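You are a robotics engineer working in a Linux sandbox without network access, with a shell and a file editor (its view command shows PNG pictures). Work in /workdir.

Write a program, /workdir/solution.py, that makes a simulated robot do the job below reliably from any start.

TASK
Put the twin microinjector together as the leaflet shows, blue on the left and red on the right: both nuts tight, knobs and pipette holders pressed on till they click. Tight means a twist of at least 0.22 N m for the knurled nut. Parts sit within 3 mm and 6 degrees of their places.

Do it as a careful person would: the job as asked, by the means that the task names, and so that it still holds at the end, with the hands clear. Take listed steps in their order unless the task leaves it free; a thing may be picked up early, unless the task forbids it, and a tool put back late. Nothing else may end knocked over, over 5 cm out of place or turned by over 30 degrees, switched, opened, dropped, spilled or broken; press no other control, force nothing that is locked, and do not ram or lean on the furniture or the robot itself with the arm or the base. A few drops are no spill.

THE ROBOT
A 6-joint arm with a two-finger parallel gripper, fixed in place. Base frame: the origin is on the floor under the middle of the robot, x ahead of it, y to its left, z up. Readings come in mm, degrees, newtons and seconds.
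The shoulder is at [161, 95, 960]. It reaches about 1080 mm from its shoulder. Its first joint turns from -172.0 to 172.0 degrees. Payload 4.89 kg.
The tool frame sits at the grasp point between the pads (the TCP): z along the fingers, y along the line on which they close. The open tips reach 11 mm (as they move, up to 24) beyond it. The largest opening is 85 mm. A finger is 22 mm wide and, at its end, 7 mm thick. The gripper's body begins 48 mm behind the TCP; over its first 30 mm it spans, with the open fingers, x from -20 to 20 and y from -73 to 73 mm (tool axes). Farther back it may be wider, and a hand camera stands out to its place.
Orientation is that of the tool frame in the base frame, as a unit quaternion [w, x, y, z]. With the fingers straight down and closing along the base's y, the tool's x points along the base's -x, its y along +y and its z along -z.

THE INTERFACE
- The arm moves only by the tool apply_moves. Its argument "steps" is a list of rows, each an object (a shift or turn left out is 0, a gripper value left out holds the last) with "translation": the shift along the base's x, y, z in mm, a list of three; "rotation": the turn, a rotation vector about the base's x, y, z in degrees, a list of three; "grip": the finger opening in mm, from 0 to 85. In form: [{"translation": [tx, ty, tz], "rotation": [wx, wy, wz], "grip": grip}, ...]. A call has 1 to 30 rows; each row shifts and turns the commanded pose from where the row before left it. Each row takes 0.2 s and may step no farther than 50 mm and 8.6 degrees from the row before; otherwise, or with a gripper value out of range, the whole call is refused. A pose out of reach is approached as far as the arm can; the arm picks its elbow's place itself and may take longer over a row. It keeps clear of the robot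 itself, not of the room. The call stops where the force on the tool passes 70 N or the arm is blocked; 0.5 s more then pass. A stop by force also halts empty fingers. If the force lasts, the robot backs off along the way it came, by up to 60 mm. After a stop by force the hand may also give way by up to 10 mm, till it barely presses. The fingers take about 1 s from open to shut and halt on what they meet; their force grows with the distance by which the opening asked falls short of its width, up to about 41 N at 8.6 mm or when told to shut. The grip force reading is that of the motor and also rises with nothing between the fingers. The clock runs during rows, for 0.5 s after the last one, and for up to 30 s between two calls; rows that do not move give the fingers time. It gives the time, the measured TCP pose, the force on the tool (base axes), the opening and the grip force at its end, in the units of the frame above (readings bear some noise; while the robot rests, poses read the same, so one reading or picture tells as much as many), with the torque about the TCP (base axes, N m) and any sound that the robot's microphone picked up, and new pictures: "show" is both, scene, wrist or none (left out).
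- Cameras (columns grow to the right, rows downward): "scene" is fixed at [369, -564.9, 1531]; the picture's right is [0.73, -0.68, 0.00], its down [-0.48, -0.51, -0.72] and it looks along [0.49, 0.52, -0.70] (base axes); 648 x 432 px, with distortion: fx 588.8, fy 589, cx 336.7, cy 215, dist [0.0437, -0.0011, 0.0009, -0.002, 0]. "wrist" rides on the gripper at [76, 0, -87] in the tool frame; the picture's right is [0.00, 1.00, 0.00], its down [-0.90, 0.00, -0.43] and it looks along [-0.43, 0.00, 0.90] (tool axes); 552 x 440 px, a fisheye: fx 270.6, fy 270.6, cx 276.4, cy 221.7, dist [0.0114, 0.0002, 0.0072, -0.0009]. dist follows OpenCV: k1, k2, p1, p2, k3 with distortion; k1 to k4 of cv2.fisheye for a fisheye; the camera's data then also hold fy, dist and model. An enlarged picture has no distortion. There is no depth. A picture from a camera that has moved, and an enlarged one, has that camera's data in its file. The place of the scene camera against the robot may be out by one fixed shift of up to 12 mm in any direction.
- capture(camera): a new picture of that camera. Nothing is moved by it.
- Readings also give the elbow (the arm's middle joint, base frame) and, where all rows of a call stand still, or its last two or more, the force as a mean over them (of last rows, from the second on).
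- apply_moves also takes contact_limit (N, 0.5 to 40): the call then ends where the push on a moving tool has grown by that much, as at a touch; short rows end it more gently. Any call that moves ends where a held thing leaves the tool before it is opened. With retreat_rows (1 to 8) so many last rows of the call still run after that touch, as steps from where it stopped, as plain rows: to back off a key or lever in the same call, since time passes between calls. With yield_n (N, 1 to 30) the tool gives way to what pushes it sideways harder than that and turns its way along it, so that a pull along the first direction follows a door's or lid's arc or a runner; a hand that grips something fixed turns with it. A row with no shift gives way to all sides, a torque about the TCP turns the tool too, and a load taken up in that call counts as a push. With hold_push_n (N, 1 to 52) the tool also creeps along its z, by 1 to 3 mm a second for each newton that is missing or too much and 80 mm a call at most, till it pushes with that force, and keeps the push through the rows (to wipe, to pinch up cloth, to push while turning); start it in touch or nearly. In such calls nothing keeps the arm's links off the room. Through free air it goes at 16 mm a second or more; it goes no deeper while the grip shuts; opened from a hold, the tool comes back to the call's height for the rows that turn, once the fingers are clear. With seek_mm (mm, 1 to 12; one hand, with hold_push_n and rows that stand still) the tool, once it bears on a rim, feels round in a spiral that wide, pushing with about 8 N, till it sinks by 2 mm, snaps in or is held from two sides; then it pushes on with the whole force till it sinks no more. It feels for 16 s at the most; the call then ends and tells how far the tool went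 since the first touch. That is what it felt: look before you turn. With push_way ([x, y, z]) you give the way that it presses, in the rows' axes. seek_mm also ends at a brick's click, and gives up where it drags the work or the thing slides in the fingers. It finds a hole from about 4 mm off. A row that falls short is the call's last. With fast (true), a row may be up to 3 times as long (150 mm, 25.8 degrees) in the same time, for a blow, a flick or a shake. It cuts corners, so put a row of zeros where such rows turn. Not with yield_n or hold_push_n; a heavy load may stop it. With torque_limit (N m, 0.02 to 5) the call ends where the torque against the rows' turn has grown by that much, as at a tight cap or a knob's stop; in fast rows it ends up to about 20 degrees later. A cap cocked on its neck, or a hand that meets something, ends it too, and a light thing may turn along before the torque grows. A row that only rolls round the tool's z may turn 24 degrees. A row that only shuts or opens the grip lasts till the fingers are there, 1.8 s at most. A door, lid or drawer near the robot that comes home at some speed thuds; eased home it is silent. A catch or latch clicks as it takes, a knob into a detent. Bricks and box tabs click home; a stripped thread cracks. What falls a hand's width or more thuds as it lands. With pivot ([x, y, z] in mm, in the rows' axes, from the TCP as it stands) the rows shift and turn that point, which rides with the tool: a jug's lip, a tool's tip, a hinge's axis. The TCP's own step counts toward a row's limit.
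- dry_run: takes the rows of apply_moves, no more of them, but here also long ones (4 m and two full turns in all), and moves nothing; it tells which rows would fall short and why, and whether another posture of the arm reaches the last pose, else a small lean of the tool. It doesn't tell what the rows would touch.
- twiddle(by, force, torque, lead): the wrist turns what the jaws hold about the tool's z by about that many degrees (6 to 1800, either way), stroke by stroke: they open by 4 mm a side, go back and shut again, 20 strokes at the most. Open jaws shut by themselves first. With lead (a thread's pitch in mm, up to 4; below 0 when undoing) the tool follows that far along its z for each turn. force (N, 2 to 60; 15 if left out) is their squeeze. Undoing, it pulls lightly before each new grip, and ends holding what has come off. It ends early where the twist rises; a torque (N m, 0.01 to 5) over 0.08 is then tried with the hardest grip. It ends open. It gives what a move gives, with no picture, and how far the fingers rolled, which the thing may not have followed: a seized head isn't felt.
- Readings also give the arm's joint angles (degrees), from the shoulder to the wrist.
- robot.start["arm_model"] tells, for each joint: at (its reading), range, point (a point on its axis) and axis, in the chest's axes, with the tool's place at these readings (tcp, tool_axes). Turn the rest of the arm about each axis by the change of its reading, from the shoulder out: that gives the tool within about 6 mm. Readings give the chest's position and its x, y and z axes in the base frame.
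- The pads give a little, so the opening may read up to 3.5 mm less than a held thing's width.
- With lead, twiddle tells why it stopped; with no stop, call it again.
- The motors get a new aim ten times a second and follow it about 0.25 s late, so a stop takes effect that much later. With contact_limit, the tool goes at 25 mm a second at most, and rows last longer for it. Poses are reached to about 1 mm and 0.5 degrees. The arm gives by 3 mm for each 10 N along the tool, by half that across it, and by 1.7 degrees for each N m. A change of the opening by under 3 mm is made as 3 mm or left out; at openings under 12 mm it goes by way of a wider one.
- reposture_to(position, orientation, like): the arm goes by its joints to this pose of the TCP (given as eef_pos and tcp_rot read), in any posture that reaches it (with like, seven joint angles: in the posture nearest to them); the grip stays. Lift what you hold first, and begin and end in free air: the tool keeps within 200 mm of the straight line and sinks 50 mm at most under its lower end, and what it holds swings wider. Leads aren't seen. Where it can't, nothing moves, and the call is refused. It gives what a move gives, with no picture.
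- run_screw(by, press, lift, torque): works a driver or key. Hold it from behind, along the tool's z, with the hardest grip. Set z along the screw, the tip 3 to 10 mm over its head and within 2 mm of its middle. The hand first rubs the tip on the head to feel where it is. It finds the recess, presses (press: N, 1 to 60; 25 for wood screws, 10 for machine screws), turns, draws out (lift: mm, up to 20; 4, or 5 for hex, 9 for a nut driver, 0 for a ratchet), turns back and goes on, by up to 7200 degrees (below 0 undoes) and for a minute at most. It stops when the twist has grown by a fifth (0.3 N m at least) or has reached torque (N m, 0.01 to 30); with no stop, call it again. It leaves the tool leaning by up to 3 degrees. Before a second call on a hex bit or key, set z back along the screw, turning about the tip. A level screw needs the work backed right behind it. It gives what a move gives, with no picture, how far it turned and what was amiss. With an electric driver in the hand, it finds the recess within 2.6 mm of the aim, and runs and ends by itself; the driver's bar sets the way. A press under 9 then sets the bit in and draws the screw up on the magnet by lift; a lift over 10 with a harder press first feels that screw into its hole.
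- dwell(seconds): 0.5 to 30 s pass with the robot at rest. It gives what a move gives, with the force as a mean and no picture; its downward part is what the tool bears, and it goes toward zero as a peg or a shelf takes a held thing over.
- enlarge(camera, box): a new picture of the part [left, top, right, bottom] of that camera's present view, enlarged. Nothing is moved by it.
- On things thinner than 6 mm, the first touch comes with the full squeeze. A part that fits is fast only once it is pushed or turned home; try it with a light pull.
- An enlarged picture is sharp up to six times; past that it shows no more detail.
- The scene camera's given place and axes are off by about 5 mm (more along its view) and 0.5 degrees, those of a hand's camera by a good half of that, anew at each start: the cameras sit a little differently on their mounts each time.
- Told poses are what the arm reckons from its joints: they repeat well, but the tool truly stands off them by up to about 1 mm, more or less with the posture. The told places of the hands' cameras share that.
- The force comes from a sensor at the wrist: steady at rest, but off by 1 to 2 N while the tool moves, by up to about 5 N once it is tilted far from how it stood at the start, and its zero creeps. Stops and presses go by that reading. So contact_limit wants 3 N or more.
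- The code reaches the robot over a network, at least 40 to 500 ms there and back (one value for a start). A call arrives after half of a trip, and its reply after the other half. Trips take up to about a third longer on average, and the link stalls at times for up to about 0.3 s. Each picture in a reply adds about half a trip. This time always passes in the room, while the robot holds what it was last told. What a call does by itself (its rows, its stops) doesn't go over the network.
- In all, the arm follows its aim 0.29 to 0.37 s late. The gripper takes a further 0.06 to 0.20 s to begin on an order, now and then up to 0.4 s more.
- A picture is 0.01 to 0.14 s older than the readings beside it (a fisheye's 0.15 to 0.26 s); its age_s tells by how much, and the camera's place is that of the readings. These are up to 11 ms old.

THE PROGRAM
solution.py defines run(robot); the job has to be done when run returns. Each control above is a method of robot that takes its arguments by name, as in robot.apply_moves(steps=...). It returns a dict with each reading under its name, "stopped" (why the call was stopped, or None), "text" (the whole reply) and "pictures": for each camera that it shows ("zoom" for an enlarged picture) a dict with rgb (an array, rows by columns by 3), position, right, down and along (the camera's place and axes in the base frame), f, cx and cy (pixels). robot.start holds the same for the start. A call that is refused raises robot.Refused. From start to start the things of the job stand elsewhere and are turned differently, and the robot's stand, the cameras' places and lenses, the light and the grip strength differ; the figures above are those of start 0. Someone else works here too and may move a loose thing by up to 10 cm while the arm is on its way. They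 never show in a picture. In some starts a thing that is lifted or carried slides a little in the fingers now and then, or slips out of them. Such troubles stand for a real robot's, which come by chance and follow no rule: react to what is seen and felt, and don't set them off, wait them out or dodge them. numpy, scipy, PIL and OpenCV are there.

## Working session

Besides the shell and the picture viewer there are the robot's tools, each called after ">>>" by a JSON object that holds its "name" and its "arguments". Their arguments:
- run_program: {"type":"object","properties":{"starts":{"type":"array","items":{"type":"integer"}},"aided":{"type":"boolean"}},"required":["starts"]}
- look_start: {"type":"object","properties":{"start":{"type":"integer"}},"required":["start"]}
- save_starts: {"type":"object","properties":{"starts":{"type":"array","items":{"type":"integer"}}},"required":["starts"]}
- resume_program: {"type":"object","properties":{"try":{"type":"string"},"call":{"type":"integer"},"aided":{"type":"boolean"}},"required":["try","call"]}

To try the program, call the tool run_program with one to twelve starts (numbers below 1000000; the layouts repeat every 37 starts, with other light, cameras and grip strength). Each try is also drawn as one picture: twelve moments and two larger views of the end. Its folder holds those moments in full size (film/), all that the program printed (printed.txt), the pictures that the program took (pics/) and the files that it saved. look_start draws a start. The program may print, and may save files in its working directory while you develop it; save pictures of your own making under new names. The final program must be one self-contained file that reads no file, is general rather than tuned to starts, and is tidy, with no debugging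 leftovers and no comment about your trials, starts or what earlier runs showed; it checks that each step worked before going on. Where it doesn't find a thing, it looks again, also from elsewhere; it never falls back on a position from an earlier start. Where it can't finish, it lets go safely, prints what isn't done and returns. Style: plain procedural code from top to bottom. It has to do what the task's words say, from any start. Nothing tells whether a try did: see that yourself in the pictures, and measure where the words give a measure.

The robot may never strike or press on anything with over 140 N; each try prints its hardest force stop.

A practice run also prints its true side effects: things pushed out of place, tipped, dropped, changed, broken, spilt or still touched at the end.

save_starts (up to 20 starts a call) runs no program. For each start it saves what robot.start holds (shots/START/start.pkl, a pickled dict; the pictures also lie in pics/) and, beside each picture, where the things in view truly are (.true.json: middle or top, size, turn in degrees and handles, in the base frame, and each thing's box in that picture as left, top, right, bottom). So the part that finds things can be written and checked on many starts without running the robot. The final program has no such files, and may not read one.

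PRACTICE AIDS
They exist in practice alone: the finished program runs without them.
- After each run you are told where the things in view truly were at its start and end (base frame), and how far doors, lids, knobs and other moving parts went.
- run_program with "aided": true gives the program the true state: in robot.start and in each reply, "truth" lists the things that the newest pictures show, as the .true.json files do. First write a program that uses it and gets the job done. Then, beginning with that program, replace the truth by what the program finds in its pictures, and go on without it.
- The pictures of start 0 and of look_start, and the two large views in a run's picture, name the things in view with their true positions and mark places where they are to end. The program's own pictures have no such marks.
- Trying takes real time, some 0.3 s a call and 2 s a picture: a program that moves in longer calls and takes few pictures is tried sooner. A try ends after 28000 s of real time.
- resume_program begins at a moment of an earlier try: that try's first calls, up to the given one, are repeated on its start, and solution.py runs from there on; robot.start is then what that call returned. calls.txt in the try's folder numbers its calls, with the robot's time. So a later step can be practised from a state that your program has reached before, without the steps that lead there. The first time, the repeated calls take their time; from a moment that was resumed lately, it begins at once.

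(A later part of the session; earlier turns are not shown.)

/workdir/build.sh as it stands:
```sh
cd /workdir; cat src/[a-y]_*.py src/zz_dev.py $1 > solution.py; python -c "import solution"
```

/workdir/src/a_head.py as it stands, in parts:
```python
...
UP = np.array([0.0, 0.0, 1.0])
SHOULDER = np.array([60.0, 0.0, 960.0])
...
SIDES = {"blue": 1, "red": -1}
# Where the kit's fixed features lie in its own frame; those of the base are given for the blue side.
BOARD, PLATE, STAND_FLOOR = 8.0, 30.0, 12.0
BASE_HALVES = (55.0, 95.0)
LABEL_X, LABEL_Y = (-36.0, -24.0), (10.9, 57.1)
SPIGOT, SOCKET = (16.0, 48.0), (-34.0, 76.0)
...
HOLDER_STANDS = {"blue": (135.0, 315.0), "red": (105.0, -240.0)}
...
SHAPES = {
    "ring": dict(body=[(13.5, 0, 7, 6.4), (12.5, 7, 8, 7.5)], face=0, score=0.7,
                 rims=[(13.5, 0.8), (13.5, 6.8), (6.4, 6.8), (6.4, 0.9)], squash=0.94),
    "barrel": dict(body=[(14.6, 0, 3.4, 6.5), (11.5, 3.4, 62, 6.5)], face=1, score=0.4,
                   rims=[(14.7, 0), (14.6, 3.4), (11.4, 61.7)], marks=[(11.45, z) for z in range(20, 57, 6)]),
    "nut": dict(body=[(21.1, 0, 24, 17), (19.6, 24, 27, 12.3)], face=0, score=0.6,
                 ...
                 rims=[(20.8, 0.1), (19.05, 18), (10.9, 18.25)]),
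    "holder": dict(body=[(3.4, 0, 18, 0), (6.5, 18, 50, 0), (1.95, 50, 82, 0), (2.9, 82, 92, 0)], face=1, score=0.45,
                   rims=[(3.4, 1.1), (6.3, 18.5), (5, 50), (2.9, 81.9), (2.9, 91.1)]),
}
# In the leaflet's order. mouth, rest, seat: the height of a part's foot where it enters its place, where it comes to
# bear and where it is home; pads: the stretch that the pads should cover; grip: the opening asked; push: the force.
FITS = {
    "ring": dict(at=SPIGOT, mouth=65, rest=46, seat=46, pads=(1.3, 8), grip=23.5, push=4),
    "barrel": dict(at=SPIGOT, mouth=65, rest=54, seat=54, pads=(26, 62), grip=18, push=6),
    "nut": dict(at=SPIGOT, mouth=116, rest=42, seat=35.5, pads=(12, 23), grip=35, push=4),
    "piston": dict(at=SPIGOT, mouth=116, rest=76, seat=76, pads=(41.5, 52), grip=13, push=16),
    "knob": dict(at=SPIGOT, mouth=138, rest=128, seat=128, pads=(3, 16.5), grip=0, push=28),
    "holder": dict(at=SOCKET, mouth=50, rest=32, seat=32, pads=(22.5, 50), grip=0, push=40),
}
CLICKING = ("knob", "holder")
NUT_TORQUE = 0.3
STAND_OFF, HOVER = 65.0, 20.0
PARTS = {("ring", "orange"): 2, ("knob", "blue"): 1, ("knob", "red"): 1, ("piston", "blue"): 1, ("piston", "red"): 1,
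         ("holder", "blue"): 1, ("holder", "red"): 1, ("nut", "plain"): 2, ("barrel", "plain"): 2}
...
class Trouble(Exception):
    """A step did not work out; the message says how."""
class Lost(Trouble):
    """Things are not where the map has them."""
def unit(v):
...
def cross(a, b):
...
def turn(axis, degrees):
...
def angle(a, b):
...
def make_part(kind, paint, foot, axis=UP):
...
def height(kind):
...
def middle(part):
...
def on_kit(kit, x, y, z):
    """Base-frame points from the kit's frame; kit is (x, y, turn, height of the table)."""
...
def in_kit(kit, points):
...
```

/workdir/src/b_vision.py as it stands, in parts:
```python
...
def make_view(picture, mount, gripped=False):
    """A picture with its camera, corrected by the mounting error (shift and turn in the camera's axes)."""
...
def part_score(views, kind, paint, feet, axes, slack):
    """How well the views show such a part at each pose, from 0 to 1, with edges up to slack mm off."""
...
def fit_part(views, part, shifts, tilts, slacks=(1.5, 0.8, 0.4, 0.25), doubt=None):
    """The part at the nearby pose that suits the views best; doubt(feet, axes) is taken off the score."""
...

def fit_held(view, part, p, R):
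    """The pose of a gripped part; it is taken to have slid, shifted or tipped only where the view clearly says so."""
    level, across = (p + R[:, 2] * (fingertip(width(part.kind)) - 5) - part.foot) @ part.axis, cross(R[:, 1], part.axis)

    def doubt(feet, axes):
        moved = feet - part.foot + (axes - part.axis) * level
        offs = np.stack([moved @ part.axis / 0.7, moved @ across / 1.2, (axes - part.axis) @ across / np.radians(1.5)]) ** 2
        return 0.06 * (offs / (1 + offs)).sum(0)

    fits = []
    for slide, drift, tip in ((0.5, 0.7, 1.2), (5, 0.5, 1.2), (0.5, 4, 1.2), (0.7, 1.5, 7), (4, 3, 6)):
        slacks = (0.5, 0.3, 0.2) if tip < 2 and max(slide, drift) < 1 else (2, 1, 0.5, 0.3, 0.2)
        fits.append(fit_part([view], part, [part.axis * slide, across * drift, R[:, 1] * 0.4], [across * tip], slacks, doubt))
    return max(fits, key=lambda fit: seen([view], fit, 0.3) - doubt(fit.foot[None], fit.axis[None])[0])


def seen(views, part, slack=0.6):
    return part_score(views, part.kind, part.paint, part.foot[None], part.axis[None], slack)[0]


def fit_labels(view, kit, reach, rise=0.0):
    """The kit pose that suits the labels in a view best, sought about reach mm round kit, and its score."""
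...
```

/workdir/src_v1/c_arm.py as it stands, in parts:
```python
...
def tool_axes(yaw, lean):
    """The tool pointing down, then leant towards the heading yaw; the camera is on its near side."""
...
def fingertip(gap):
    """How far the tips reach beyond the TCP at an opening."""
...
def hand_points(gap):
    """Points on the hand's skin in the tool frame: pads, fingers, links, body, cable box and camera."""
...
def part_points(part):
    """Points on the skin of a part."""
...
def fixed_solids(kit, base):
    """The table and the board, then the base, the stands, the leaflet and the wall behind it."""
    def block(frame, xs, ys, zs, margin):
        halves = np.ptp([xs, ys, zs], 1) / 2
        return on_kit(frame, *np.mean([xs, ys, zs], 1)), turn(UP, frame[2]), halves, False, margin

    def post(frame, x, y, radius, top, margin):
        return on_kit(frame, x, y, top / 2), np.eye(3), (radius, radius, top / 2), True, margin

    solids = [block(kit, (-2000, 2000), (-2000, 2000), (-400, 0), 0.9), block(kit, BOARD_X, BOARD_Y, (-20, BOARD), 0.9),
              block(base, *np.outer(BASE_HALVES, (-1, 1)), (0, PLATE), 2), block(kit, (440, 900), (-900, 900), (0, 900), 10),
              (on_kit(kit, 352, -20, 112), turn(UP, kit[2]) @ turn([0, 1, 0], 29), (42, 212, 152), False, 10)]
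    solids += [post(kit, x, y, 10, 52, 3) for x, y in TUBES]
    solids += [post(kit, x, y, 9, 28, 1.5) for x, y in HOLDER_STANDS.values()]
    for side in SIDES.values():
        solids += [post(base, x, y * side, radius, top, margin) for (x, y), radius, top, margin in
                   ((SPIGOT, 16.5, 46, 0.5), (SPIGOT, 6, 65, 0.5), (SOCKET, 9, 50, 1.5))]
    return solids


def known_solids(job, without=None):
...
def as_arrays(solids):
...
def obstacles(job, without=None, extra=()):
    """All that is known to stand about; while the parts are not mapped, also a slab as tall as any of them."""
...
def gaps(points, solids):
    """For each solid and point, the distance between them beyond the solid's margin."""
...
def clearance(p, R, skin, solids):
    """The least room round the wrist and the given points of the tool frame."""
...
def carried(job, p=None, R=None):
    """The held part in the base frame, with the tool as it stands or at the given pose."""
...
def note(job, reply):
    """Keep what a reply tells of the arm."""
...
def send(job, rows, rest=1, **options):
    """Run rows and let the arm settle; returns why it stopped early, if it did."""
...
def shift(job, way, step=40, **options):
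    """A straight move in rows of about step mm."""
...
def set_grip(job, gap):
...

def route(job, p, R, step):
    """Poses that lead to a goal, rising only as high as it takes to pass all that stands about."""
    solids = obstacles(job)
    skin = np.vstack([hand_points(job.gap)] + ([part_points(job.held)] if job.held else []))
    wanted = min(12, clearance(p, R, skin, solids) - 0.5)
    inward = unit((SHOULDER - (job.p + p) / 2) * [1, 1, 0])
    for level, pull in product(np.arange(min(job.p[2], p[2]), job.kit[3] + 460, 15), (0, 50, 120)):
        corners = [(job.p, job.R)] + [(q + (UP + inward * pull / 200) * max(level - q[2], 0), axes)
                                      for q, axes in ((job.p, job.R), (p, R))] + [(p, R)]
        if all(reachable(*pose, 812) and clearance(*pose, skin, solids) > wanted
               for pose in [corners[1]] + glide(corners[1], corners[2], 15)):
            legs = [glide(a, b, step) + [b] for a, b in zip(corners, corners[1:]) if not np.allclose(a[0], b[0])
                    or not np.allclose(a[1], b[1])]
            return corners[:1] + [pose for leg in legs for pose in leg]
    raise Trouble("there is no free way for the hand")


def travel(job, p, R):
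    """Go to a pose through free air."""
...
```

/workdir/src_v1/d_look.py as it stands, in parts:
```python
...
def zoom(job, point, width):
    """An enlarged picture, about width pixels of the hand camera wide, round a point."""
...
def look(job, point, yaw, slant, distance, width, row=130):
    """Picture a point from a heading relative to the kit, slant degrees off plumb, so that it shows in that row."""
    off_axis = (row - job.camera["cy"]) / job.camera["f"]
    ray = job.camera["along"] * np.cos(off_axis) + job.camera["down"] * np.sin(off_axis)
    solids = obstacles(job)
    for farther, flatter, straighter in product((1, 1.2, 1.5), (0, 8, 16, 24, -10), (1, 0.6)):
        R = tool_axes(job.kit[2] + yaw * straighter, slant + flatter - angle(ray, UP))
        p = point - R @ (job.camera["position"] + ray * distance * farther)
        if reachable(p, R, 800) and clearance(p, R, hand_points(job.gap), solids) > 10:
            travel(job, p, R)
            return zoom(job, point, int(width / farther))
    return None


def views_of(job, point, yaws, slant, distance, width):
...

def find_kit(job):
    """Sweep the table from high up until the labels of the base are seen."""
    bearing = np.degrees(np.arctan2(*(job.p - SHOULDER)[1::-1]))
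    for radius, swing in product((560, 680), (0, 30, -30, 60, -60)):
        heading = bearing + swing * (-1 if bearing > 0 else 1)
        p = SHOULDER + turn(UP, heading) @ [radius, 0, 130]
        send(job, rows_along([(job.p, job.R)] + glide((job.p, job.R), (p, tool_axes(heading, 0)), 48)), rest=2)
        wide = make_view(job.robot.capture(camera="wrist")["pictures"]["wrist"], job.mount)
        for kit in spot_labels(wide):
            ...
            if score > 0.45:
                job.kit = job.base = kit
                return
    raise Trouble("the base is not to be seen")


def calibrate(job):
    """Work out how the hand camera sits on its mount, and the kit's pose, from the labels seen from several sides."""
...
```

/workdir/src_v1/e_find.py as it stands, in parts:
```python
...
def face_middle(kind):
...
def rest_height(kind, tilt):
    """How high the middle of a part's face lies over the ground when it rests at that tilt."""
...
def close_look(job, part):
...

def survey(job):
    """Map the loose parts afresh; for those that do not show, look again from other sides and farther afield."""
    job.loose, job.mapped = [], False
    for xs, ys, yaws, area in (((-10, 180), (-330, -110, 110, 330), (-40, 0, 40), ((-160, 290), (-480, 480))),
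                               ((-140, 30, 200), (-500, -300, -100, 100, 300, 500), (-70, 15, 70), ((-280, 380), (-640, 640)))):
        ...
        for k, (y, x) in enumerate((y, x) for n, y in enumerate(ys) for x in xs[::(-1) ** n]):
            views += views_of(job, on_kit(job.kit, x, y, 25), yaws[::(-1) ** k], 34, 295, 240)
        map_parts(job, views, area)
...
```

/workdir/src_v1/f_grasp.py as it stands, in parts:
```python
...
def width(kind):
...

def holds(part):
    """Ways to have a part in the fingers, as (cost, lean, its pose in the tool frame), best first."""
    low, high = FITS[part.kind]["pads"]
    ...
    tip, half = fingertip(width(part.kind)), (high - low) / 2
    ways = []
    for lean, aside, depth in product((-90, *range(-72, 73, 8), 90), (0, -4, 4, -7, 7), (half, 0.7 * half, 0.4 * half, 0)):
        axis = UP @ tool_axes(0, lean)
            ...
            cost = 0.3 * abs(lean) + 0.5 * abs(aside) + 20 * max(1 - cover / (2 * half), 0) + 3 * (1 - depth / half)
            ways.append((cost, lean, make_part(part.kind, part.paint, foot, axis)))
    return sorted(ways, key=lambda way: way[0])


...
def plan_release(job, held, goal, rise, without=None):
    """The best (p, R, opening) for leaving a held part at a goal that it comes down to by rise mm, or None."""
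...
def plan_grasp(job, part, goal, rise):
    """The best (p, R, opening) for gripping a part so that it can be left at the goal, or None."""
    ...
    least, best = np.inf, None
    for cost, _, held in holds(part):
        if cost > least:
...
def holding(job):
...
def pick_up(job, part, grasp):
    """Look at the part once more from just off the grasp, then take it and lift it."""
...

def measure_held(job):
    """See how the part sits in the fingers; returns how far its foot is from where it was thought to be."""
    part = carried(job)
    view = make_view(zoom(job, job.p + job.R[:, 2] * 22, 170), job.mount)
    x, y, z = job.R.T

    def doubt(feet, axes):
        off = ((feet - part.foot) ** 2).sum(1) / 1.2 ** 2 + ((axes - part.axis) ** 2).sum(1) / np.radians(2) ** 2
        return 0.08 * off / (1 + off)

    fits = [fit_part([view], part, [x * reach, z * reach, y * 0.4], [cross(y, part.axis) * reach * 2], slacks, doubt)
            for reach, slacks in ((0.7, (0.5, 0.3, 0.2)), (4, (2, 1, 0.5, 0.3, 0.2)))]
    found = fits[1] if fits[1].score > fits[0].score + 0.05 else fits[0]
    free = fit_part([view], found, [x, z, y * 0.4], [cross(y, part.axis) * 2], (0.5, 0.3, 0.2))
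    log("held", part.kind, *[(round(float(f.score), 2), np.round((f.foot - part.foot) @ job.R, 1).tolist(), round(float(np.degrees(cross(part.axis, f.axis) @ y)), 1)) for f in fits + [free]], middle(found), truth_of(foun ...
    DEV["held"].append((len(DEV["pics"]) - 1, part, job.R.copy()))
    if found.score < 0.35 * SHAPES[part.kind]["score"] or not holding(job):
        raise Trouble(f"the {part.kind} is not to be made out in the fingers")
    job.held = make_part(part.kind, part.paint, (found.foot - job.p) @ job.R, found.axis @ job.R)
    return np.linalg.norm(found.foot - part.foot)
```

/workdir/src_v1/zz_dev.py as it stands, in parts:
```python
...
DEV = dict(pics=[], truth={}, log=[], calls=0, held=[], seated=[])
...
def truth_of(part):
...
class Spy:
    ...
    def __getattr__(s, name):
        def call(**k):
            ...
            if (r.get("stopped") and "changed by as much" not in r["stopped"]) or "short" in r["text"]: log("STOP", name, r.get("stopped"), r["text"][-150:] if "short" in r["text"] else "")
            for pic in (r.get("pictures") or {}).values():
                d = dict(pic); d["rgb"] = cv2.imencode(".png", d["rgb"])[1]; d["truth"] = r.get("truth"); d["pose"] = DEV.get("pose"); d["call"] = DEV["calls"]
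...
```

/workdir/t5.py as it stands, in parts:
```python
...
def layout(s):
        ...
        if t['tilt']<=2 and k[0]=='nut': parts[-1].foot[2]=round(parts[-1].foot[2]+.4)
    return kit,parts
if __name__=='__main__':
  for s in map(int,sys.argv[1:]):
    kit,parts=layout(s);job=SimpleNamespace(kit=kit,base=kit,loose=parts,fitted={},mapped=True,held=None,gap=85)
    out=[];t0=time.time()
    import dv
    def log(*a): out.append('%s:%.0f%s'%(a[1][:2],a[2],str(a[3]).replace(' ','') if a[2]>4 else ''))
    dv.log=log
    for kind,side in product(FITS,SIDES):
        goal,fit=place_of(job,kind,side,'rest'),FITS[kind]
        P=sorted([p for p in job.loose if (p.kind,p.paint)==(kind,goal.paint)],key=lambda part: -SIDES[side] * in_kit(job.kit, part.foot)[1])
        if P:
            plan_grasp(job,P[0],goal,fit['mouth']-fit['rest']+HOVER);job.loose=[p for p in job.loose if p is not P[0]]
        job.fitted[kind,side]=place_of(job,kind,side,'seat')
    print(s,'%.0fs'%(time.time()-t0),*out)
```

View /workdir/pics/m.png

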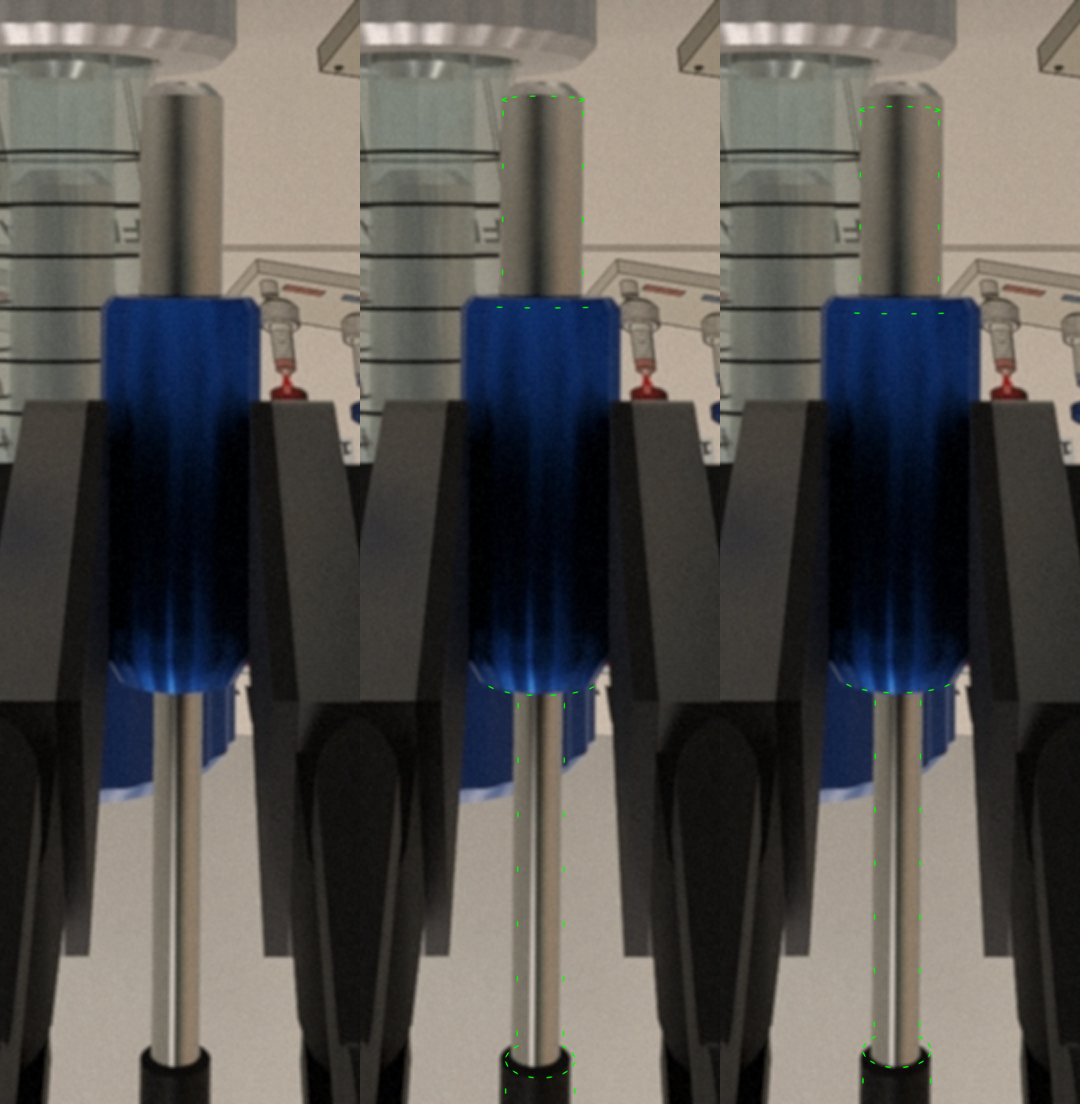

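```bash
cd /workdir && python - <<'E'
s=open('src/a_head.py').read()
s=s.replace("rims=[(3.4, 1.1), (6.3, 18.5), (5, 50), (2.9, 81.9), (2.9, 91.1)]","rims=[(2.3, 0), (3.4, 1.1), (5.9, 18), (5, 50), (2.9, 81.7), (2.9, 91.1)]")
s=s.replace("body=[(3.4, 0, 18, 0), (6.5, 18, 50, 0)","body=[(3.45, 0, 18, 0), (6.55, 18, 50, 0)")
s=s.replace("squash=0.94","squash=0.955")
a=s.index('# In the leaflet');b=s.index('PARTS = {')
s=s[:a]+'''# In the leaflet's order. mouth, rest, seat: the height of a part's foot where it enters its place, where it comes to
# bear and where it is home; pads: the stretch that the pads should cover; grip: the opening asked; push: the force.
FITS = {
    "ring": dict(at=SPIGOT, mouth=65, rest=46, seat=46, pads=(1.3, 8), grip=24.2, push=4),
    "barrel": dict(at=SPIGOT, mouth=65, rest=54, seat=54, pads=(26, 62), grip=18, push=6),
    "nut": dict(at=SPIGOT, mouth=94, rest=42, seat=35.5, pads=(9, 23), grip=0, push=4),
    "piston": dict(at=SPIGOT, mouth=116, rest=76, seat=76, pads=(41.5, 52), grip=0, push=22),
    "knob": dict(at=SPIGOT, mouth=138, rest=128, seat=128, pads=(3, 16.5), grip=0, push=28),
    "holder": dict(at=SOCKET, mouth=50, rest=32, seat=32, pads=(22.5, 50), grip=0, push=40),
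}
CLICKING = ("knob", "holder")
NUT_TORQUE, NUT_PITCH = 0.3, 2.0
STAND_OFF = 65.0
'''+s[b:]
s=s.replace("BOARD, PLATE, STAND_FLOOR = 8.0, 30.0, 12.0","BOARD, PLATE, STAND_FLOOR, STAND_TOP = 8.0, 30.0, 12.0, 29.3")
open('src/a_head.py','w').write(s)

s=open('src/b_vision.py').read()
a=s.index('def fit_held');b=s.index('def seen(')
s=s[:a]+s[b:]
open('src/b_vision.py','w').write(s)

s=open('src/c_arm.py').read()
s=s.replace("post(kit, x, y, 9, 28, 1.5)","post(kit, x, y, 9, STAND_TOP, 1)")
s=s.replace('''def route(job, p, R, step):''','''def skin_of(job):
    return np.vstack([hand_points(job.gap)] + ([part_points(job.held)] if job.held else []))


def route(job, p, R, step):''')
s=s.replace('''    solids = obstacles(job)
    skin = np.vstack([hand_points(job.gap)] + ([part_points(job.held)] if job.held else []))
''','''    solids, skin = obstacles(job), skin_of(job)
''')
s+='''

def stand_clear(job):
    """Take the hand up, well clear of all that stands on the table."""
    travel(job, on_kit(job.kit, -60, 0, 330), tool_axes(job.kit[2], 0))
'''
open('src/c_arm.py','w').write(s)

s=open('src/d_look.py').read()
s=s.replace("clearance(p, R, hand_points(job.gap), solids) > 10","clearance(p, R, skin_of(job), solids) > 10")
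s=s.replace('''def find_kit(job):
    """Sweep the table from high up until the labels of the base are seen."""''','''def find_base(job):
    """Sweep the table from high up until the labels of the base are seen; returns its pose."""''')
s=s.replace('''                job.kit = job.base = kit
                return
    raise Trouble("the base is not to be seen")''','''                return kit
    raise Trouble("the base is not to be seen")


def move_base(job, base):
    """Take note of a new pose of the base; what is fitted to it goes along."""
    for part in job.fitted.values():
        part.foot = on_kit(base, *in_kit(job.base, part.foot))
    job.base = base


def measure_base(job):
    """Bring the base's pose up to date from a picture of its labels, and look for it anew if they do not show."""
    view = make_view(zoom(job, on_kit(job.base, LABEL_X[0], 0, PLATE), 200), job.mount)
    base, score = fit_labels(view, job.base, 2)
    log("base", score, base - job.base)
    if score > 0.4:
        return move_base(job, base)
    stand_clear(job)
    base = np.r_[find_base(job)[:3], job.kit[3]]
    shifted = np.linalg.norm(base - job.base) > 3
    if shifted:
        move_base(job, base)
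    raise Trouble("the base has been moved" if shifted else "the labels of the base did not show")''')
open('src/d_look.py','w').write(s)

s=open('src/f_grasp.py').read()
a=s.index('def measure_held')
s=s[:a]+'''def measure_held(job):
    """See how the part sits in the fingers; it is taken to have slid, shifted or tipped only where that clearly shows."""
    part, closing = carried(job), job.R[:, 1]
    view = make_view(zoom(job, job.p + job.R[:, 2] * 22, 170), job.mount, gripped=True)
    level, across = np.mean(FITS[part.kind]["pads"]), unit(cross(closing, part.axis))

    def doubt(feet, axes):
        moved = feet - part.foot + (axes - part.axis) * level
        offs = np.stack([moved @ part.axis / 0.7, moved @ across / 1.2, (axes - part.axis) @ across / 0.026]) ** 2
        return 0.06 * (offs / (1 + offs)).sum(0)

    fits = [fit_part([view], part, [part.axis * slide, across * drift, closing * 0.4], [across * tip, closing * 0.3],
                     (2, 1, 0.5, 0.3, 0.2)[2 * (tip * slide * drift < 1):], doubt)
            for slide, drift, tip in ((0.5, 0.7, 1.2), (5, 0.5, 1.2), (0.5, 4, 1.2), (0.7, 1.5, 7), (4, 3, 6))]
    found = max(fits, key=lambda fit: seen([view], fit, 0.3) - doubt(fit.foot[None], fit.axis[None])[0])
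    log("held", part.kind, round(float(found.score), 2), np.round((found.foot - part.foot) @ job.R, 1), round(float(np.degrees(cross(part.axis, found.axis) @ closing)), 1), middle(found), truth_of(found))
    DEV["held"].append((len(DEV["pics"]) - 1, part, job.R.copy()))
    if found.score < 0.35 * SHAPES[part.kind]["score"] or not holding(job):
        raise Trouble(f"the {part.kind} is not to be made out in the fingers")
    job.held = make_part(part.kind, part.paint, (found.foot - job.p) @ job.R, found.axis @ job.R)
'''
s=s.replace('''def holds(part):
    """Ways to have a part in the fingers, as (cost, lean, its pose in the tool frame), best first."""''','''def holds(part):
    """Ways to have a part in the fingers, as (cost, its pose in the tool frame), best first."""''')
s=s.replace("product((-90, *range(-72, 73, 8), 90), (0","product(leans, (0")
s=s.replace('''    ways = []
''','''    leans = (-90, *range(-72, 73, 8), 90) if part.axis[2] > -0.5 else (-132, -124, -116, 116, 124, 132)
    ways = []
''')
s=s.replace("ways.append((cost, lean, make_part","ways.append((cost, make_part").replace("for cost, _, held in holds","for cost, held in holds")
open('src/f_grasp.py','w').write(s)
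E
cat > src/g_fit.py <<'E'


# ---------------------------------------------------------------- setting parts down and fitting them

def hover(job, goal, rise):
    """Bring the held part over a goal, measured in the fingers; returns the opening with which to let it go."""
    for _ in range(3):
        plan = plan_release(job, job.held, goal, rise)
        if not plan:
            break
        p, R, opening = plan
        travel(job, p + UP * rise, R)
        measure_held(job)
        if np.linalg.norm(carried(job).foot - goal.foot - UP * rise) < 4 and angle(carried(job).axis, goal.axis) < 2:
            return opening
    raise Trouble(f"the {goal.kind} sits badly in the fingers")


def aim(job, foot):
    """Bring the held part's foot down to a point. Small steps are lost in the joints' play, so it takes detours."""
    shift(job, (foot - carried(job).foot) * [1, 1, 0])
    stop = shift(job, UP * (foot[2] - carried(job).foot[2]), step=5, rest=2, contact_limit=5)
    for tries in range(10):
        miss, detour = foot - carried(job).foot, np.array([2.5, 2.5, 4])
        if stop or np.linalg.norm(miss * [1, 1, 0.25]) < 0.3 + 0.03 * tries:
            break
        ways = (detour, 0.7 * miss - detour * [1, 1, 0], -detour * UP)
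        stop = send(job, [row for way in ways for row in ({"translation": way.tolist()}, {}, {})], rest=0, contact_limit=5)
    log("aim", tries, stop, carried(job).foot - foot, angle(carried(job).axis, UP))


def enter(job, mouth, bottom):
    """Lower the held part through a mouth until it bears; returns the force that the tool read while it hung free."""
    aim(job, mouth + UP * 2.5)
    free, job.clicked = job.force, False
    if not shift(job, -UP * 8, step=2, rest=0, contact_limit=4):
        shift(job, UP * (bottom - 1 - carried(job).foot[2]), step=5, rest=2, contact_limit=4)
    log("touch", carried(job).foot - mouth, "bottom", bottom - mouth[2], job.force - free, job.reply["torque"])
    if abs(carried(job).foot[2] - mouth[2]) < 4.5:
        send(job, [{}] * 3, rest=0, hold_push_n=8, seek_mm=3, push_way=[0, 0, -1])
        log("SEEK", carried(job).foot - mouth, job.force - free, job.reply["stopped"], job.reply["text"][-60:])
    off = carried(job).foot - mouth
    if off[2] > -4.5 or np.linalg.norm(off[:2]) > 4.5:
        shift(job, UP * (HOVER - off[2]), step=8)
        raise Trouble(f"the {job.held.kind} does not find its way in")
    return free


def push(job, force, lowest, free):
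    """Push down in short steps, yielding sideways, then ease off. Tells whether it clicked or bore that force."""
    bears = False
    for _ in range(45):
        load = job.force - free
        bears = job.clicked or load[2] > force
        if bears or job.p[2] < lowest:
            break
        shift(job, 0.08 * load * [1, 1, 0] - UP * np.clip((force - load[2]) / 2.5, 1.5, 4), rest=2)
        log("  push", job.p[2] - lowest, job.force - free, job.clicked)
    for _ in range(4):
        if job.force[2] - free[2] > 2.5:
            shift(job, UP * (job.force[2] - free[2] - 1) / 2.4, rest=2)
    return bears


def let_go(job, opening):
    job.held = None
    set_grip(job, opening)
    shift(job, -STAND_OFF * job.R[:, 2], step=15)


def spare_places(job, part):
    """Poses in which a part could be set down with room all round: upright ones first, then lying ones."""
    solids = as_arrays(fixed_solids(job.kit, job.base)[2:] + known_solids(job, part))
    spots = on_kit(job.kit, *np.meshgrid(np.arange(-30, 131, 20), np.arange(-320, 321, 20)), BOARD).reshape(-1, 3)
    merit = np.minimum(gaps(spots, solids).min(0), 80) - 0.2 * np.maximum(np.linalg.norm(spots - SHOULDER, axis=1) - 720, 0)
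    spot = spots[np.argmax(merit)]
    stand = on_kit(job.kit, *HOLDER_STANDS[part.paint], STAND_FLOOR) if part.kind == "holder" else spot
    places = [make_part(part.kind, part.paint, stand)]
    for heading in (90, -90, 0, 180):
        axis = turn(UP, job.kit[2] + heading)[:, 0]
        places.append(make_part(part.kind, part.paint, spot + UP * rest_height(part.kind, 90) - axis * face_middle(part.kind), axis))
    return places


def set_aside(job):
    """Put the held part down, so that it can be gripped anew."""
    for goal in spare_places(job, job.held):
        plan = plan_release(job, job.held, goal, HOVER)
        if plan:
            p, R, opening = plan
            travel(job, p + UP * HOVER, R)
            if goal.kind == "holder" and goal.axis[2] == 1:
                enter(job, goal.foot + UP * (STAND_TOP - STAND_FLOOR), goal.foot[2])
            elif not shift(job, -UP * (HOVER + 10), step=3, contact_limit=4):
                raise Trouble(f"the {goal.kind} finds nothing to rest on")
            log("aside", goal.kind, goal.axis, carried(job).foot - goal.foot)
            let_go(job, opening)
            part = close_look(job, goal)
            job.loose.append(part)
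            if part.score < 0.5 * SHAPES[part.kind]["score"]:
                raise Lost(f"the {part.kind} did not stay where it was put down")
            return
    raise Trouble(f"there is no way to put the {job.held.kind} down")


def place_of(job, kind, side, level):
    x, y = FITS[kind]["at"]
    paint = side if (kind, side) in PARTS else "orange" if kind == "ring" else "plain"
    return make_part(kind, paint, on_kit(job.base, x, y * SIDES[side], FITS[kind][level]))


def rise_for(kind):
    return FITS[kind]["mouth"] - FITS[kind]["rest"] + HOVER


def fetch(job, kind, side):
    """Pick up a part of the sort needed in a way that lets it be fitted; one that lies awkwardly is turned first."""
    goal = place_of(job, kind, side, "rest")
    for _ in range(3):
        parts = sorted((part for part in job.loose if (part.kind, part.paint) == (kind, goal.paint)),
                       key=lambda part: -SIDES[side] * in_kit(job.kit, part.foot)[1])
        for part in parts:
            grasp = part.axis[2] > -0.5 and plan_grasp(job, part, goal, rise_for(kind))
            if grasp:
                return pick_up(job, part, grasp)
        for part, place in ((part, place) for part in parts for place in spare_places(job, part)):
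            grasp = plan_grasp(job, part, place, HOVER)
            if grasp:
                pick_up(job, part, grasp)
                set_aside(job)
                break
        else:
            break
    raise Lost(f"the {kind} cannot be gripped where it is")


def barrel_play(job, side):
    """How far the barrel, which is loose on its pin, stands off the pin's axis."""
    barrel = place_of(job, "barrel", side, "seat")
    view = make_view(zoom(job, middle(barrel), 130), job.mount)
    found = fit_part([view], barrel, np.eye(3)[:2] * 0.5, [], (0.7, 0.4, 0.25))
    log("play", found.score, found.foot - barrel.foot, job.fitted["barrel", side].foot - barrel.foot)
    return np.clip(found.foot - barrel.foot, -0.8, 0.8)


def insert(job, kind, side):
    """Set the held part into its place and push it as far as it goes in the fingers."""
    opening = hover(job, place_of(job, kind, side, "rest"), rise_for(kind))
    measure_base(job)
    mouth, rest = (place_of(job, kind, side, level) for level in ("mouth", "rest"))
    free = enter(job, mouth.foot + (barrel_play(job, side) if kind == "nut" else 0), rest.foot[2])
    bears = push(job, FITS[kind]["push"], job.p[2] + rest.foot[2] - 7 - carried(job).foot[2], free)
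    log("pushed", carried(job).foot - rest.foot, job.force - free, job.clicked, bears)
    if not bears and kind != "knob":
        shift(job, UP * rise_for(kind), step=8)
        raise Trouble(f"the {kind} did not come to bear")
    job.fitted[kind, side] = rest
    let_go(job, opening)


def reach_over(job, kind, side, tips, opening):
    """Stand the hand upright over a place; returns where the tool must be for its tips to be that high on the part."""
    part = job.fitted[kind, side]
    p = np.r_[place_of(job, kind, side, "seat").foot[:2], part.foot[2] + tips]
    travel(job, p + UP * STAND_OFF, tool_axes(job.base[2], 0))
    set_grip(job, opening)
    return p


def tighten(job, side, back_first):
    """Run the nut down its thread; tells whether the twist was reached."""
    p = reach_over(job, "nut", side, 13 + fingertip(width("nut")), 56)
    shift(job, p + UP * 22 - job.p)
    if shift(job, p - job.p, step=5, rest=2, contact_limit=5):
        shift(job, UP * STAND_OFF)
        raise Trouble("the fingers met something on their way to the nut")
    if back_first:
        note(job, job.robot.twiddle(by=-450, force=30, lead=-NUT_PITCH))
        set_grip(job, 56)
    tight = False
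    for _ in range(6):
        reply = note(job, job.robot.twiddle(by=540, force=20, torque=NUT_TORQUE, lead=NUT_PITCH))
        log("twiddle", job.p - p, reply.get("fingers rolled"), reply.get("heard"), reply["stopped"])
        tight = "rose to the torque asked" in reply["text"]
        if tight or reply["stopped"] or job.p[2] < p[2] - 7.5:
            break
    job.gap = int(job.reply["finger_gap"])
    shift(job, UP * STAND_OFF, step=15)
    return tight


def press(job, kind, side):
    """Press a part home from above with the fingertips; tells whether it clicked or bore the whole force."""
    opening = 14 if kind == "ring" else 0
    p = reach_over(job, kind, side, height(kind) + fingertip(opening), opening)
    shift(job, p + UP * 8 - job.p, rest=2)
    free = job.force
    shift(job, -UP * 14, step=2, rest=2, contact_limit=4)
    proud = job.fitted[kind, side].foot[2] - place_of(job, kind, side, "seat").foot[2]
    bears = push(job, 15 if kind in ("ring", "barrel") else 52, p[2] - proud - 6, free)
    log("pressed", job.p - p, proud, job.clicked, bears)
    shift(job, UP * 35)
    return bears


def inspect(job, kind, side):
    """Look at a place; returns how far above its seat the part is."""
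    seat, fit = place_of(job, kind, side, "seat"), FITS[kind]
    feet = seat.foot + UP * np.arange(-1.5, fit["mouth"] - fit["seat"] + 2, 0.5)[:, None]
    for yaws in ((10, -45), (-15, -70, 35)):
        views = views_of(job, middle(seat) + UP * 4, [SIDES[side] * yaw for yaw in yaws], 48, 190, 110 + height(kind))
        scores = part_score(views, kind, seat.paint, feet, np.tile(UP, (len(feet), 1)), 0.8)
        part = fit_part(views, make_part(kind, seat.paint, feet[np.argmax(scores)]), np.eye(3) * 0.7,
                        np.eye(3)[:2] * 1.5, (0.7, 0.4))
        log("inspect", kind, side, part.score, part.foot - seat.foot, angle(part.axis, UP), truth_of(part))
        DEV["seated"].append((len(DEV["pics"]) - len(views), len(views), seat))
        if part.score > 0.4 * SHAPES[kind]["score"] and np.linalg.norm((part.foot - seat.foot)[:2]) < 3:
            job.fitted[kind, side] = part
            return part.foot[2] - seat.foot[2]
    measure_base(job)
    del job.fitted[kind, side]
    raise Lost(f"the {kind} is not in its place")


def install(job, kind, side):
    """One go at a step of the leaflet, from whatever state the last go left."""
    if (kind, side) not in job.fitted:
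        if not job.held:
            fetch(job, kind, side)
        insert(job, kind, side)
    for again in (False, True):
        if kind == "nut":
            fast = tighten(job, side, back_first=again and fast)
        else:
            fast = press(job, kind, side) if again else job.clicked or kind not in CLICKING
        if inspect(job, kind, side) < 2 and fast:
            return
    raise Trouble(f"the {kind} is not home")


# ---------------------------------------------------------------- the job

def begin(robot):
    job = SimpleNamespace(robot=robot, clicked=False, held=None, gap=85, mount=np.zeros(6), kit=None, loose=[],
                          fitted={}, mapped=False)
    note(job, robot.start)
    camera = robot.start["pictures"]["wrist"]
    job.camera = dict(camera, position=(camera["position"] - job.p) @ job.R,
                      **{name: camera[name] @ job.R for name in ("right", "down", "along")})
    return job


def take_step(job, kind, side):
    """Do a step of the leaflet, with several goes; what has gone astray is looked for, a poor grip is taken anew."""
    for go in range(8):
        try:
            if job.held and not holding(job):
                job.held, job.mapped = None, False
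            if job.held and go % 4 == 3:
                set_aside(job)
            if not job.mapped:
                survey(job, go)
            log("====", kind, side)
            return install(job, kind, side)
        except Trouble as trouble:
            print(f"{side} {kind}: {trouble}")
            log("TROUBLE", trouble)
            job.mapped = job.mapped and not isinstance(trouble, Lost)
    raise Trouble(f"the {side} {kind} cannot be fitted")


def wind_up(job):
    """Put down whatever is still in the fingers and take the hand clear."""
    for action in (set_aside, stand_clear) if holding(job) else (stand_clear,):
        try:
            action(job)
        except (Trouble, job.robot.Refused) as trouble:
            print(f"While winding up: {trouble}")


def run(robot):
    job = begin(robot)
    steps = list(product(FITS, SIDES))
    try:
        job.kit = job.base = find_base(job)
        calibrate(job)
        log("cal", job.kit, job.mount)
        DEV["kit"], DEV["mount"], DEV["first"] = job.kit, job.mount, len(DEV["pics"])
        while steps:
            take_step(job, *steps[0])
            del steps[0]
    except (Trouble, robot.Refused) as trouble:
        print(f"Giving up: {trouble}")
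    if job.kit is not None:
        wind_up(job)
    print("Not done: " + ", ".join(f"{side} {kind}" for kind, side in steps) if steps else "The injector is assembled.")
E
python - <<'E'
s=open('/workdir/src/a_head.py').read()
s=s.replace("STAND_OFF = 65.0\n","STAND_OFF, HOVER = 65.0, 38.0\n")
open('/workdir/src/a_head.py','w').write(s)
s=open('/workdir/src/e_find.py').read()
s=s.replace('''def survey(job):
    """Map the loose parts afresh; for those that do not show, look again from other sides and farther afield."""
    job.loose, job.mapped = [], False
''','''def survey(job, go):
    """Map the loose parts afresh; for those that do not show, look again from other sides and farther afield."""
    job.loose, job.mapped = [], False
    if job.gap < 85:
        stand_clear(job)
        set_grip(job, 85)
''')
s=s.replace("yaws[::(-1) ** k], 34, 295, 240)","np.array(yaws[::(-1) ** k]) + 7 * (go % 3), 34, 295, 240)")
open('/workdir/src/e_find.py','w').write(s)
E
cat t5.py; sh build.sh
```

```text
from dv import *
import json
# offline grasp planning on the true layouts
def layout(s):
    T={}
    for f in glob.glob(f'shots/{s}/pics/*.true.json'):
        for t in json.load(open(f))['things']: T[(t['name'],tuple(t['centre']))]=t
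    T=list(T.values());H={t['name'].split()[0]:np.array(t['centre'][:2]) for t in T if 'holder' in t['name']}
    yaw=-45. if s in(9,14) else 0.
    c=list(H)[0];kit=np.r_[H[c]-turn(UP,yaw)[:2,:2]@HOLDER_STANDS[c],yaw,735]
    parts=[]
    for t in T:
        k=kind_of(t['name'])
        if not k: continue
        ax=UP;c=np.array(t['centre'],float)
        if t['tilt']>2:
            u,v,_=in_kit(kit,c);d=min([(u+80,180),(230-u,0),(380-v,90),(v+380,-90)])[1]
            if t['tilt']>60: print('   lying',t)
            ax=turn(UP,yaw+d)@turn([0,1,0],t['tilt'])@UP
        parts.append(mk(*k,c-ax*height(k[0])/2,ax))
        if t['tilt']<=2 and k[0]=='nut': parts[-1].foot[2]=round(parts[-1].foot[2]+.4)
    return kit,parts
if __name__=='__main__':
  for s in map(int,sys.argv[1:]):
    kit,parts=layout(s);job=SimpleNamespace(kit=kit,base=kit,loose=parts,fitted={},mapped=True,held=None,gap=85)
    out=[];t0=time.time()
    import dv
    def log(*a): out.append('%s:%.0f%s'%(a[1][:2],a[2],str(a[3]).replace(' ','') if a[2]>4 else ''))
    dv.log=log
    for kind,side in product(FITS,SIDES):
        goal,fit=place_of(job,kind,side,'rest'),FITS[kind]
        P=sorted([p for p in job.loose if (p.kind,p.paint)==(kind,goal.paint)],key=lambda part: -SIDES[side] * in_kit(job.kit, part.foot)[1])
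        if P:
            plan_grasp(job,P[0],goal,fit['mouth']-fit['rest']+HOVER);job.loose=[p for p in job.loose if p is not P[0]]
        job.fitted[kind,side]=place_of(job,kind,side,'seat')
    print(s,'%.0fs'%(time.time()-t0),*out)
```

```bash
cd /workdir && python - <<'E'
s=open('src/g_fit.py').read()
s=s.replace('''                job.held, job.mapped = None, False
            if job.held and go''','''                job.held, job.fitted[kind, side] = None, place_of(job, kind, side, "rest")
                inspect(job, kind, side)
            if job.held and go''')
open('src/g_fit.py','w').write(s)
s=open('src/zz_dev.py').read()
s=s.replace('''            for pic in (r.get("pictures")''','''            for t in r.get("truth") or []:
                DEV["truth"].setdefault(t["name"], [])
                if not any(np.linalg.norm(np.subtract(t["centre"], c)) < 3 for _, c in DEV["truth"][t["name"]]): DEV["truth"][t["name"]].append((DEV["calls"], t["centre"]))
            for pic in (r.get("pictures")''')
open('src/zz_dev.py','w').write(s)
E
sh build.sh; cat > lg.sh <<'E'
#!/bin/sh
# usage: lg.sh run [pattern]
for d in runs/$1*; do echo "## $d"; grep -E '^\[' $d/log.txt | grep -E -e "${2:-.}" | grep -v -E -e "${3:-  cand|  push}" | cut -c1-${W:-170}; done
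E
chmod +x lg.sh
```

```text
(no output)
```

>>> {"name": "run_program", "arguments": {"starts": [1,5,9,17], "aided": true}}

```text
start 1: the program ran to its end; ended at 1104 s after 490 calls; force stops 0; side effects: none; picture: runs/017_start1/film.png
truly, at the start (base frame, mm): seal ring middle [662.0, -156.0, 744.0], turned 158.0 degrees; injector barrel middle [958.0, -70.0, 774.0], turned -174.0 degrees; blue piston middle [960.0, 246.0, 774.0], turned -127.0 degrees; seal ring middle [687.0, -332.0, 747.0], turned 167.0 degrees; injector barrel middle [739.0, -456.0, 774.0], turned -9.0 degrees; red piston middle [954.0, -376.0, 774.0], turned -59.0 degrees; knurled nut middle [785.0, 310.0, 754.0], turned 32.0 degrees; blue knob middle [801.0, 154.0, 752.0], turned 1.0 degrees; blue pipette holder middle [885.0, 235.0, 793.0], turned -90.0 degrees; knurled nut middle [849.0, -156.0, 756.0], turned -147.0 degrees; red knob middle [900.0, -410.0, 752.0], turned -179.0 degrees; red pipette holder middle [855.0, -320.0, 793.0], turned -90.0 degrees
truly, at the end (base frame, mm): injector barrel middle [765.0, -32.0, 820.0], turned -175.0 degrees; blue piston middle [765.0, -32.0, 842.0], turned -142.0 degrees; injector barrel middle [765.0, -128.0, 820.0], turned 20.0 degrees; red piston middle [816.0, -196.0, 774.0], turned -39.0 degrees; knurled nut middle [766.0, -32.0, 784.0], turned -2.0 degrees; blue knob middle [801.0, 154.0, 752.0], turned 1.0 degrees; blue pipette holder middle [885.0, 235.0, 793.0], turned -90.0 degrees; knurled nut middle [765.0, -128.0, 784.0], turned -172.0 degrees; red knob middle [900.0, -410.0, 752.0], turned -179.0 degrees; red pipette holder middle [855.0, -320.0, 793.0], turned -90.0 degrees; injector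 base middle [750.0, -80.0, 771.0], turned -90.0 degrees; injector kit board middle [825.0, -80.0, 761.0], turned -90.0 degrees
blue ring: the ring cannot be gripped where it is
red piston: the move was cut short: stopped in row 11: the held thing left the tool; the commanded pose is now the measured one
red piston: the labels of the base did not show
red piston: the labels of the base did not show
red piston: the labels of the base did not show
red piston: the labels of the base did not show
red piston: the labels of the base did not show
red piston: the labels of the base did not show
red piston: the labels of the base did not show
Giving up: the red piston cannot be fitted
Not done: red piston, blue knob, red knob, blue holder, red holder

start 5: the program ran to its end; ended at 41 s after 20 calls; force stops 0; side effects: none; picture: runs/017_start5/film.png
truly, at the start (base frame, mm): seal ring middle [778.0, 72.0, 747.0], turned -151.0 degrees; injector barrel middle [886.0, 294.0, 774.0], turned 164.0 degrees; blue piston middle [787.0, 272.0, 774.0], turned 149.0 degrees; seal ring middle [700.0, -433.0, 747.0], turned 149.0 degrees; injector barrel middle [878.0, -251.0, 774.0], turned -14.0 degrees; red piston middle [849.0, -450.0, 774.0], turned -100.0 degrees; knurled nut middle [749.0, 146.0, 756.0], turned -100.0 degrees; blue knob middle [868.0, 108.0, 752.0], turned 53.0 degrees; blue pipette holder middle [835.0, 235.0, 793.0], turned -90.0 degrees; knurled nut middle [794.0, -218.0, 756.0], turned 104.0 degrees; red knob middle [741.0, -351.0, 752.0], turned -130.0 degrees; red pipette holder middle [805.0, -320.0, 793.0], turned -90.0 degrees
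truly, at the end (base frame, mm): seal ring middle [778.0, 72.0, 747.0], turned -151.0 degrees; injector barrel middle [886.0, 294.0, 774.0], turned 164.0 degrees; blue piston middle [787.0, 272.0, 774.0], turned 149.0 degrees; seal ring middle [700.0, -433.0, 747.0], turned 149.0 degrees; injector barrel middle [878.0, -251.0, 774.0], turned -14.0 degrees; red piston middle [849.0, -450.0, 774.0], turned -100.0 degrees; knurled nut middle [749.0, 146.0, 756.0], turned -100.0 degrees; blue knob middle [868.0, 108.0, 752.0], turned 53.0 degrees; blue pipette holder middle [835.0, 235.0, 793.0], turned -90.0 degrees; knurled nut middle [794.0, -218.0, 756.0], turned 104.0 degrees; red knob middle [741.0, -351.0, 752.0], turned -130.0 degrees; red pipette holder middle [805.0, -320.0, 793.0], turned -90.0 degrees
Giving up: the base is not to be seen
Not done: blue ring, red ring, blue barrel, red barrel, blue nut, red nut, blue piston, red piston, blue knob, red knob, blue holder, red holder

start 9: the program ran to its end; ended at 1041 s after 422 calls; force stops 0; side effects: none; picture: runs/017_start9/film.png
truly, at the start (base frame, mm): seal ring middle [657.0, -287.0, 746.0], turned -17.0 degrees; injector barrel middle [977.0, -304.0, 774.0], turned -150.0 degrees; blue piston middle [750.0, -440.0, 774.0], turned 68.0 degrees; seal ring middle [400.0, -788.0, 739.0], turned -92.0 degrees; injector barrel middle [557.0, -712.0, 774.0], turned 72.0 degrees; red piston middle [578.0, -636.0, 774.0], turned -147.0 degrees; knurled nut middle [844.0, -313.0, 756.0], turned 147.0 degrees; blue knob middle [895.0, -464.0, 752.0], turned 146.0 degrees; blue pipette holder middle [933.0, -318.0, 793.0], turned -135.0 degrees; knurled nut middle [630.0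, -587.0, 756.0], turned 31.0 degrees; red knob middle [472.0, -733.0, 752.0], turned -99.0 degrees; red pipette holder middle [520.0, -689.0, 793.0], turned -135.0 degrees
truly, at the end (base frame, mm): injector barrel middle [661.0, -422.0, 820.0], turned 165.0 degrees; blue piston middle [661.0, -422.0, 842.0], turned 56.0 degrees; injector barrel middle [593.0, -490.0, 820.0], turned 89.0 degrees; red piston middle [593.0, -491.0, 842.0], turned -147.0 degrees; knurled nut middle [661.0, -423.0, 784.0], turned 108.0 degrees; blue knob middle [661.0, -422.0, 872.0], turned 148.0 degrees; blue pipette holder middle [645.0, -368.0, 813.0], turned -164.0 degrees; knurled nut middle [593.0, -491.0, 784.0], turned -6.0 degrees; red knob middle [593.0, -491.0, 872.0], turned -54.0 degrees; red pipette holder middle [538.0, -475.0, 813.0], turned -120.0 degrees; injector base middle [615.0, -445.0, 771.0], turned -135.0 degrees; injector kit board middle [668.0, -498.0, 761.0], turned -135.0 degrees
The injector is assembled.

start 17: the program ran to its end; ended at 960 s after 455 calls; force stops 0; side effects: none; picture: runs/017_start17/film.png
truly, at the start (base frame, mm): seal ring middle [944.0, 141.0, 747.0], turned -88.0 degrees; injector barrel middle [816.0, 319.0, 774.0], turned 111.0 degrees; blue piston middle [947.0, -186.0, 774.0], turned -124.0 degrees; seal ring middle [1019.0, -251.0, 747.0], turned -101.0 degrees; injector barrel middle [986.0, 1.0, 774.0], turned -62.0 degrees; red piston middle [686.0, -294.0, 745.0], turned 103.0 degrees; knurled nut middle [736.0, 298.0, 756.0], turned 28.0 degrees; blue knob middle [869.0, 261.0, 752.0], turned 106.0 degrees; blue pipette holder middle [935.0, 285.0, 793.0], turned -90.0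 degrees; knurled nut middle [867.0, -175.0, 756.0], turned -73.0 degrees; red knob middle [818.0, -296.0, 752.0], turned -118.0 degrees; red pipette holder middle [905.0, -270.0, 793.0], turned -90.0 degrees
truly, at the end (base frame, mm): injector barrel middle [816.0, 18.0, 820.0], turned 74.0 degrees; blue piston middle [815.0, 18.0, 842.0], turned 55.0 degrees; injector barrel middle [816.0, -78.0, 820.0], turned -66.0 degrees; red piston middle [817.0, -77.0, 842.0], turned -148.0 degrees; knurled nut middle [816.0, 18.0, 784.0], turned -17.0 degrees; blue knob middle [815.0, 18.0, 872.0], turned 91.0 degrees; blue pipette holder middle [766.0, 46.0, 813.0], turned -105.0 degrees; knurled nut middle [816.0, -78.0, 784.0], turned -63.0 degrees; red knob middle [817.0, -77.0, 872.0], turned -103.0 degrees; red pipette holder middle [766.0, -106.0, 813.0], turned -75.0 degrees; injector base middle [800.0, -30.0, 771.0], turned -90.0 degrees; injector kit board middle [875.0, -30.0, 761.0], turned -90.0 degrees
blue piston: the piston sits badly in the fingers
blue piston: the piston sits badly in the fingers
blue piston: the piston sits badly in the fingers
blue piston: the piston sits badly in the fingers
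blue piston: the piston sits badly in the fingers
blue piston: the piston sits badly in the fingers
blue piston: the piston sits badly in the fingers
The injector is assembled.
```

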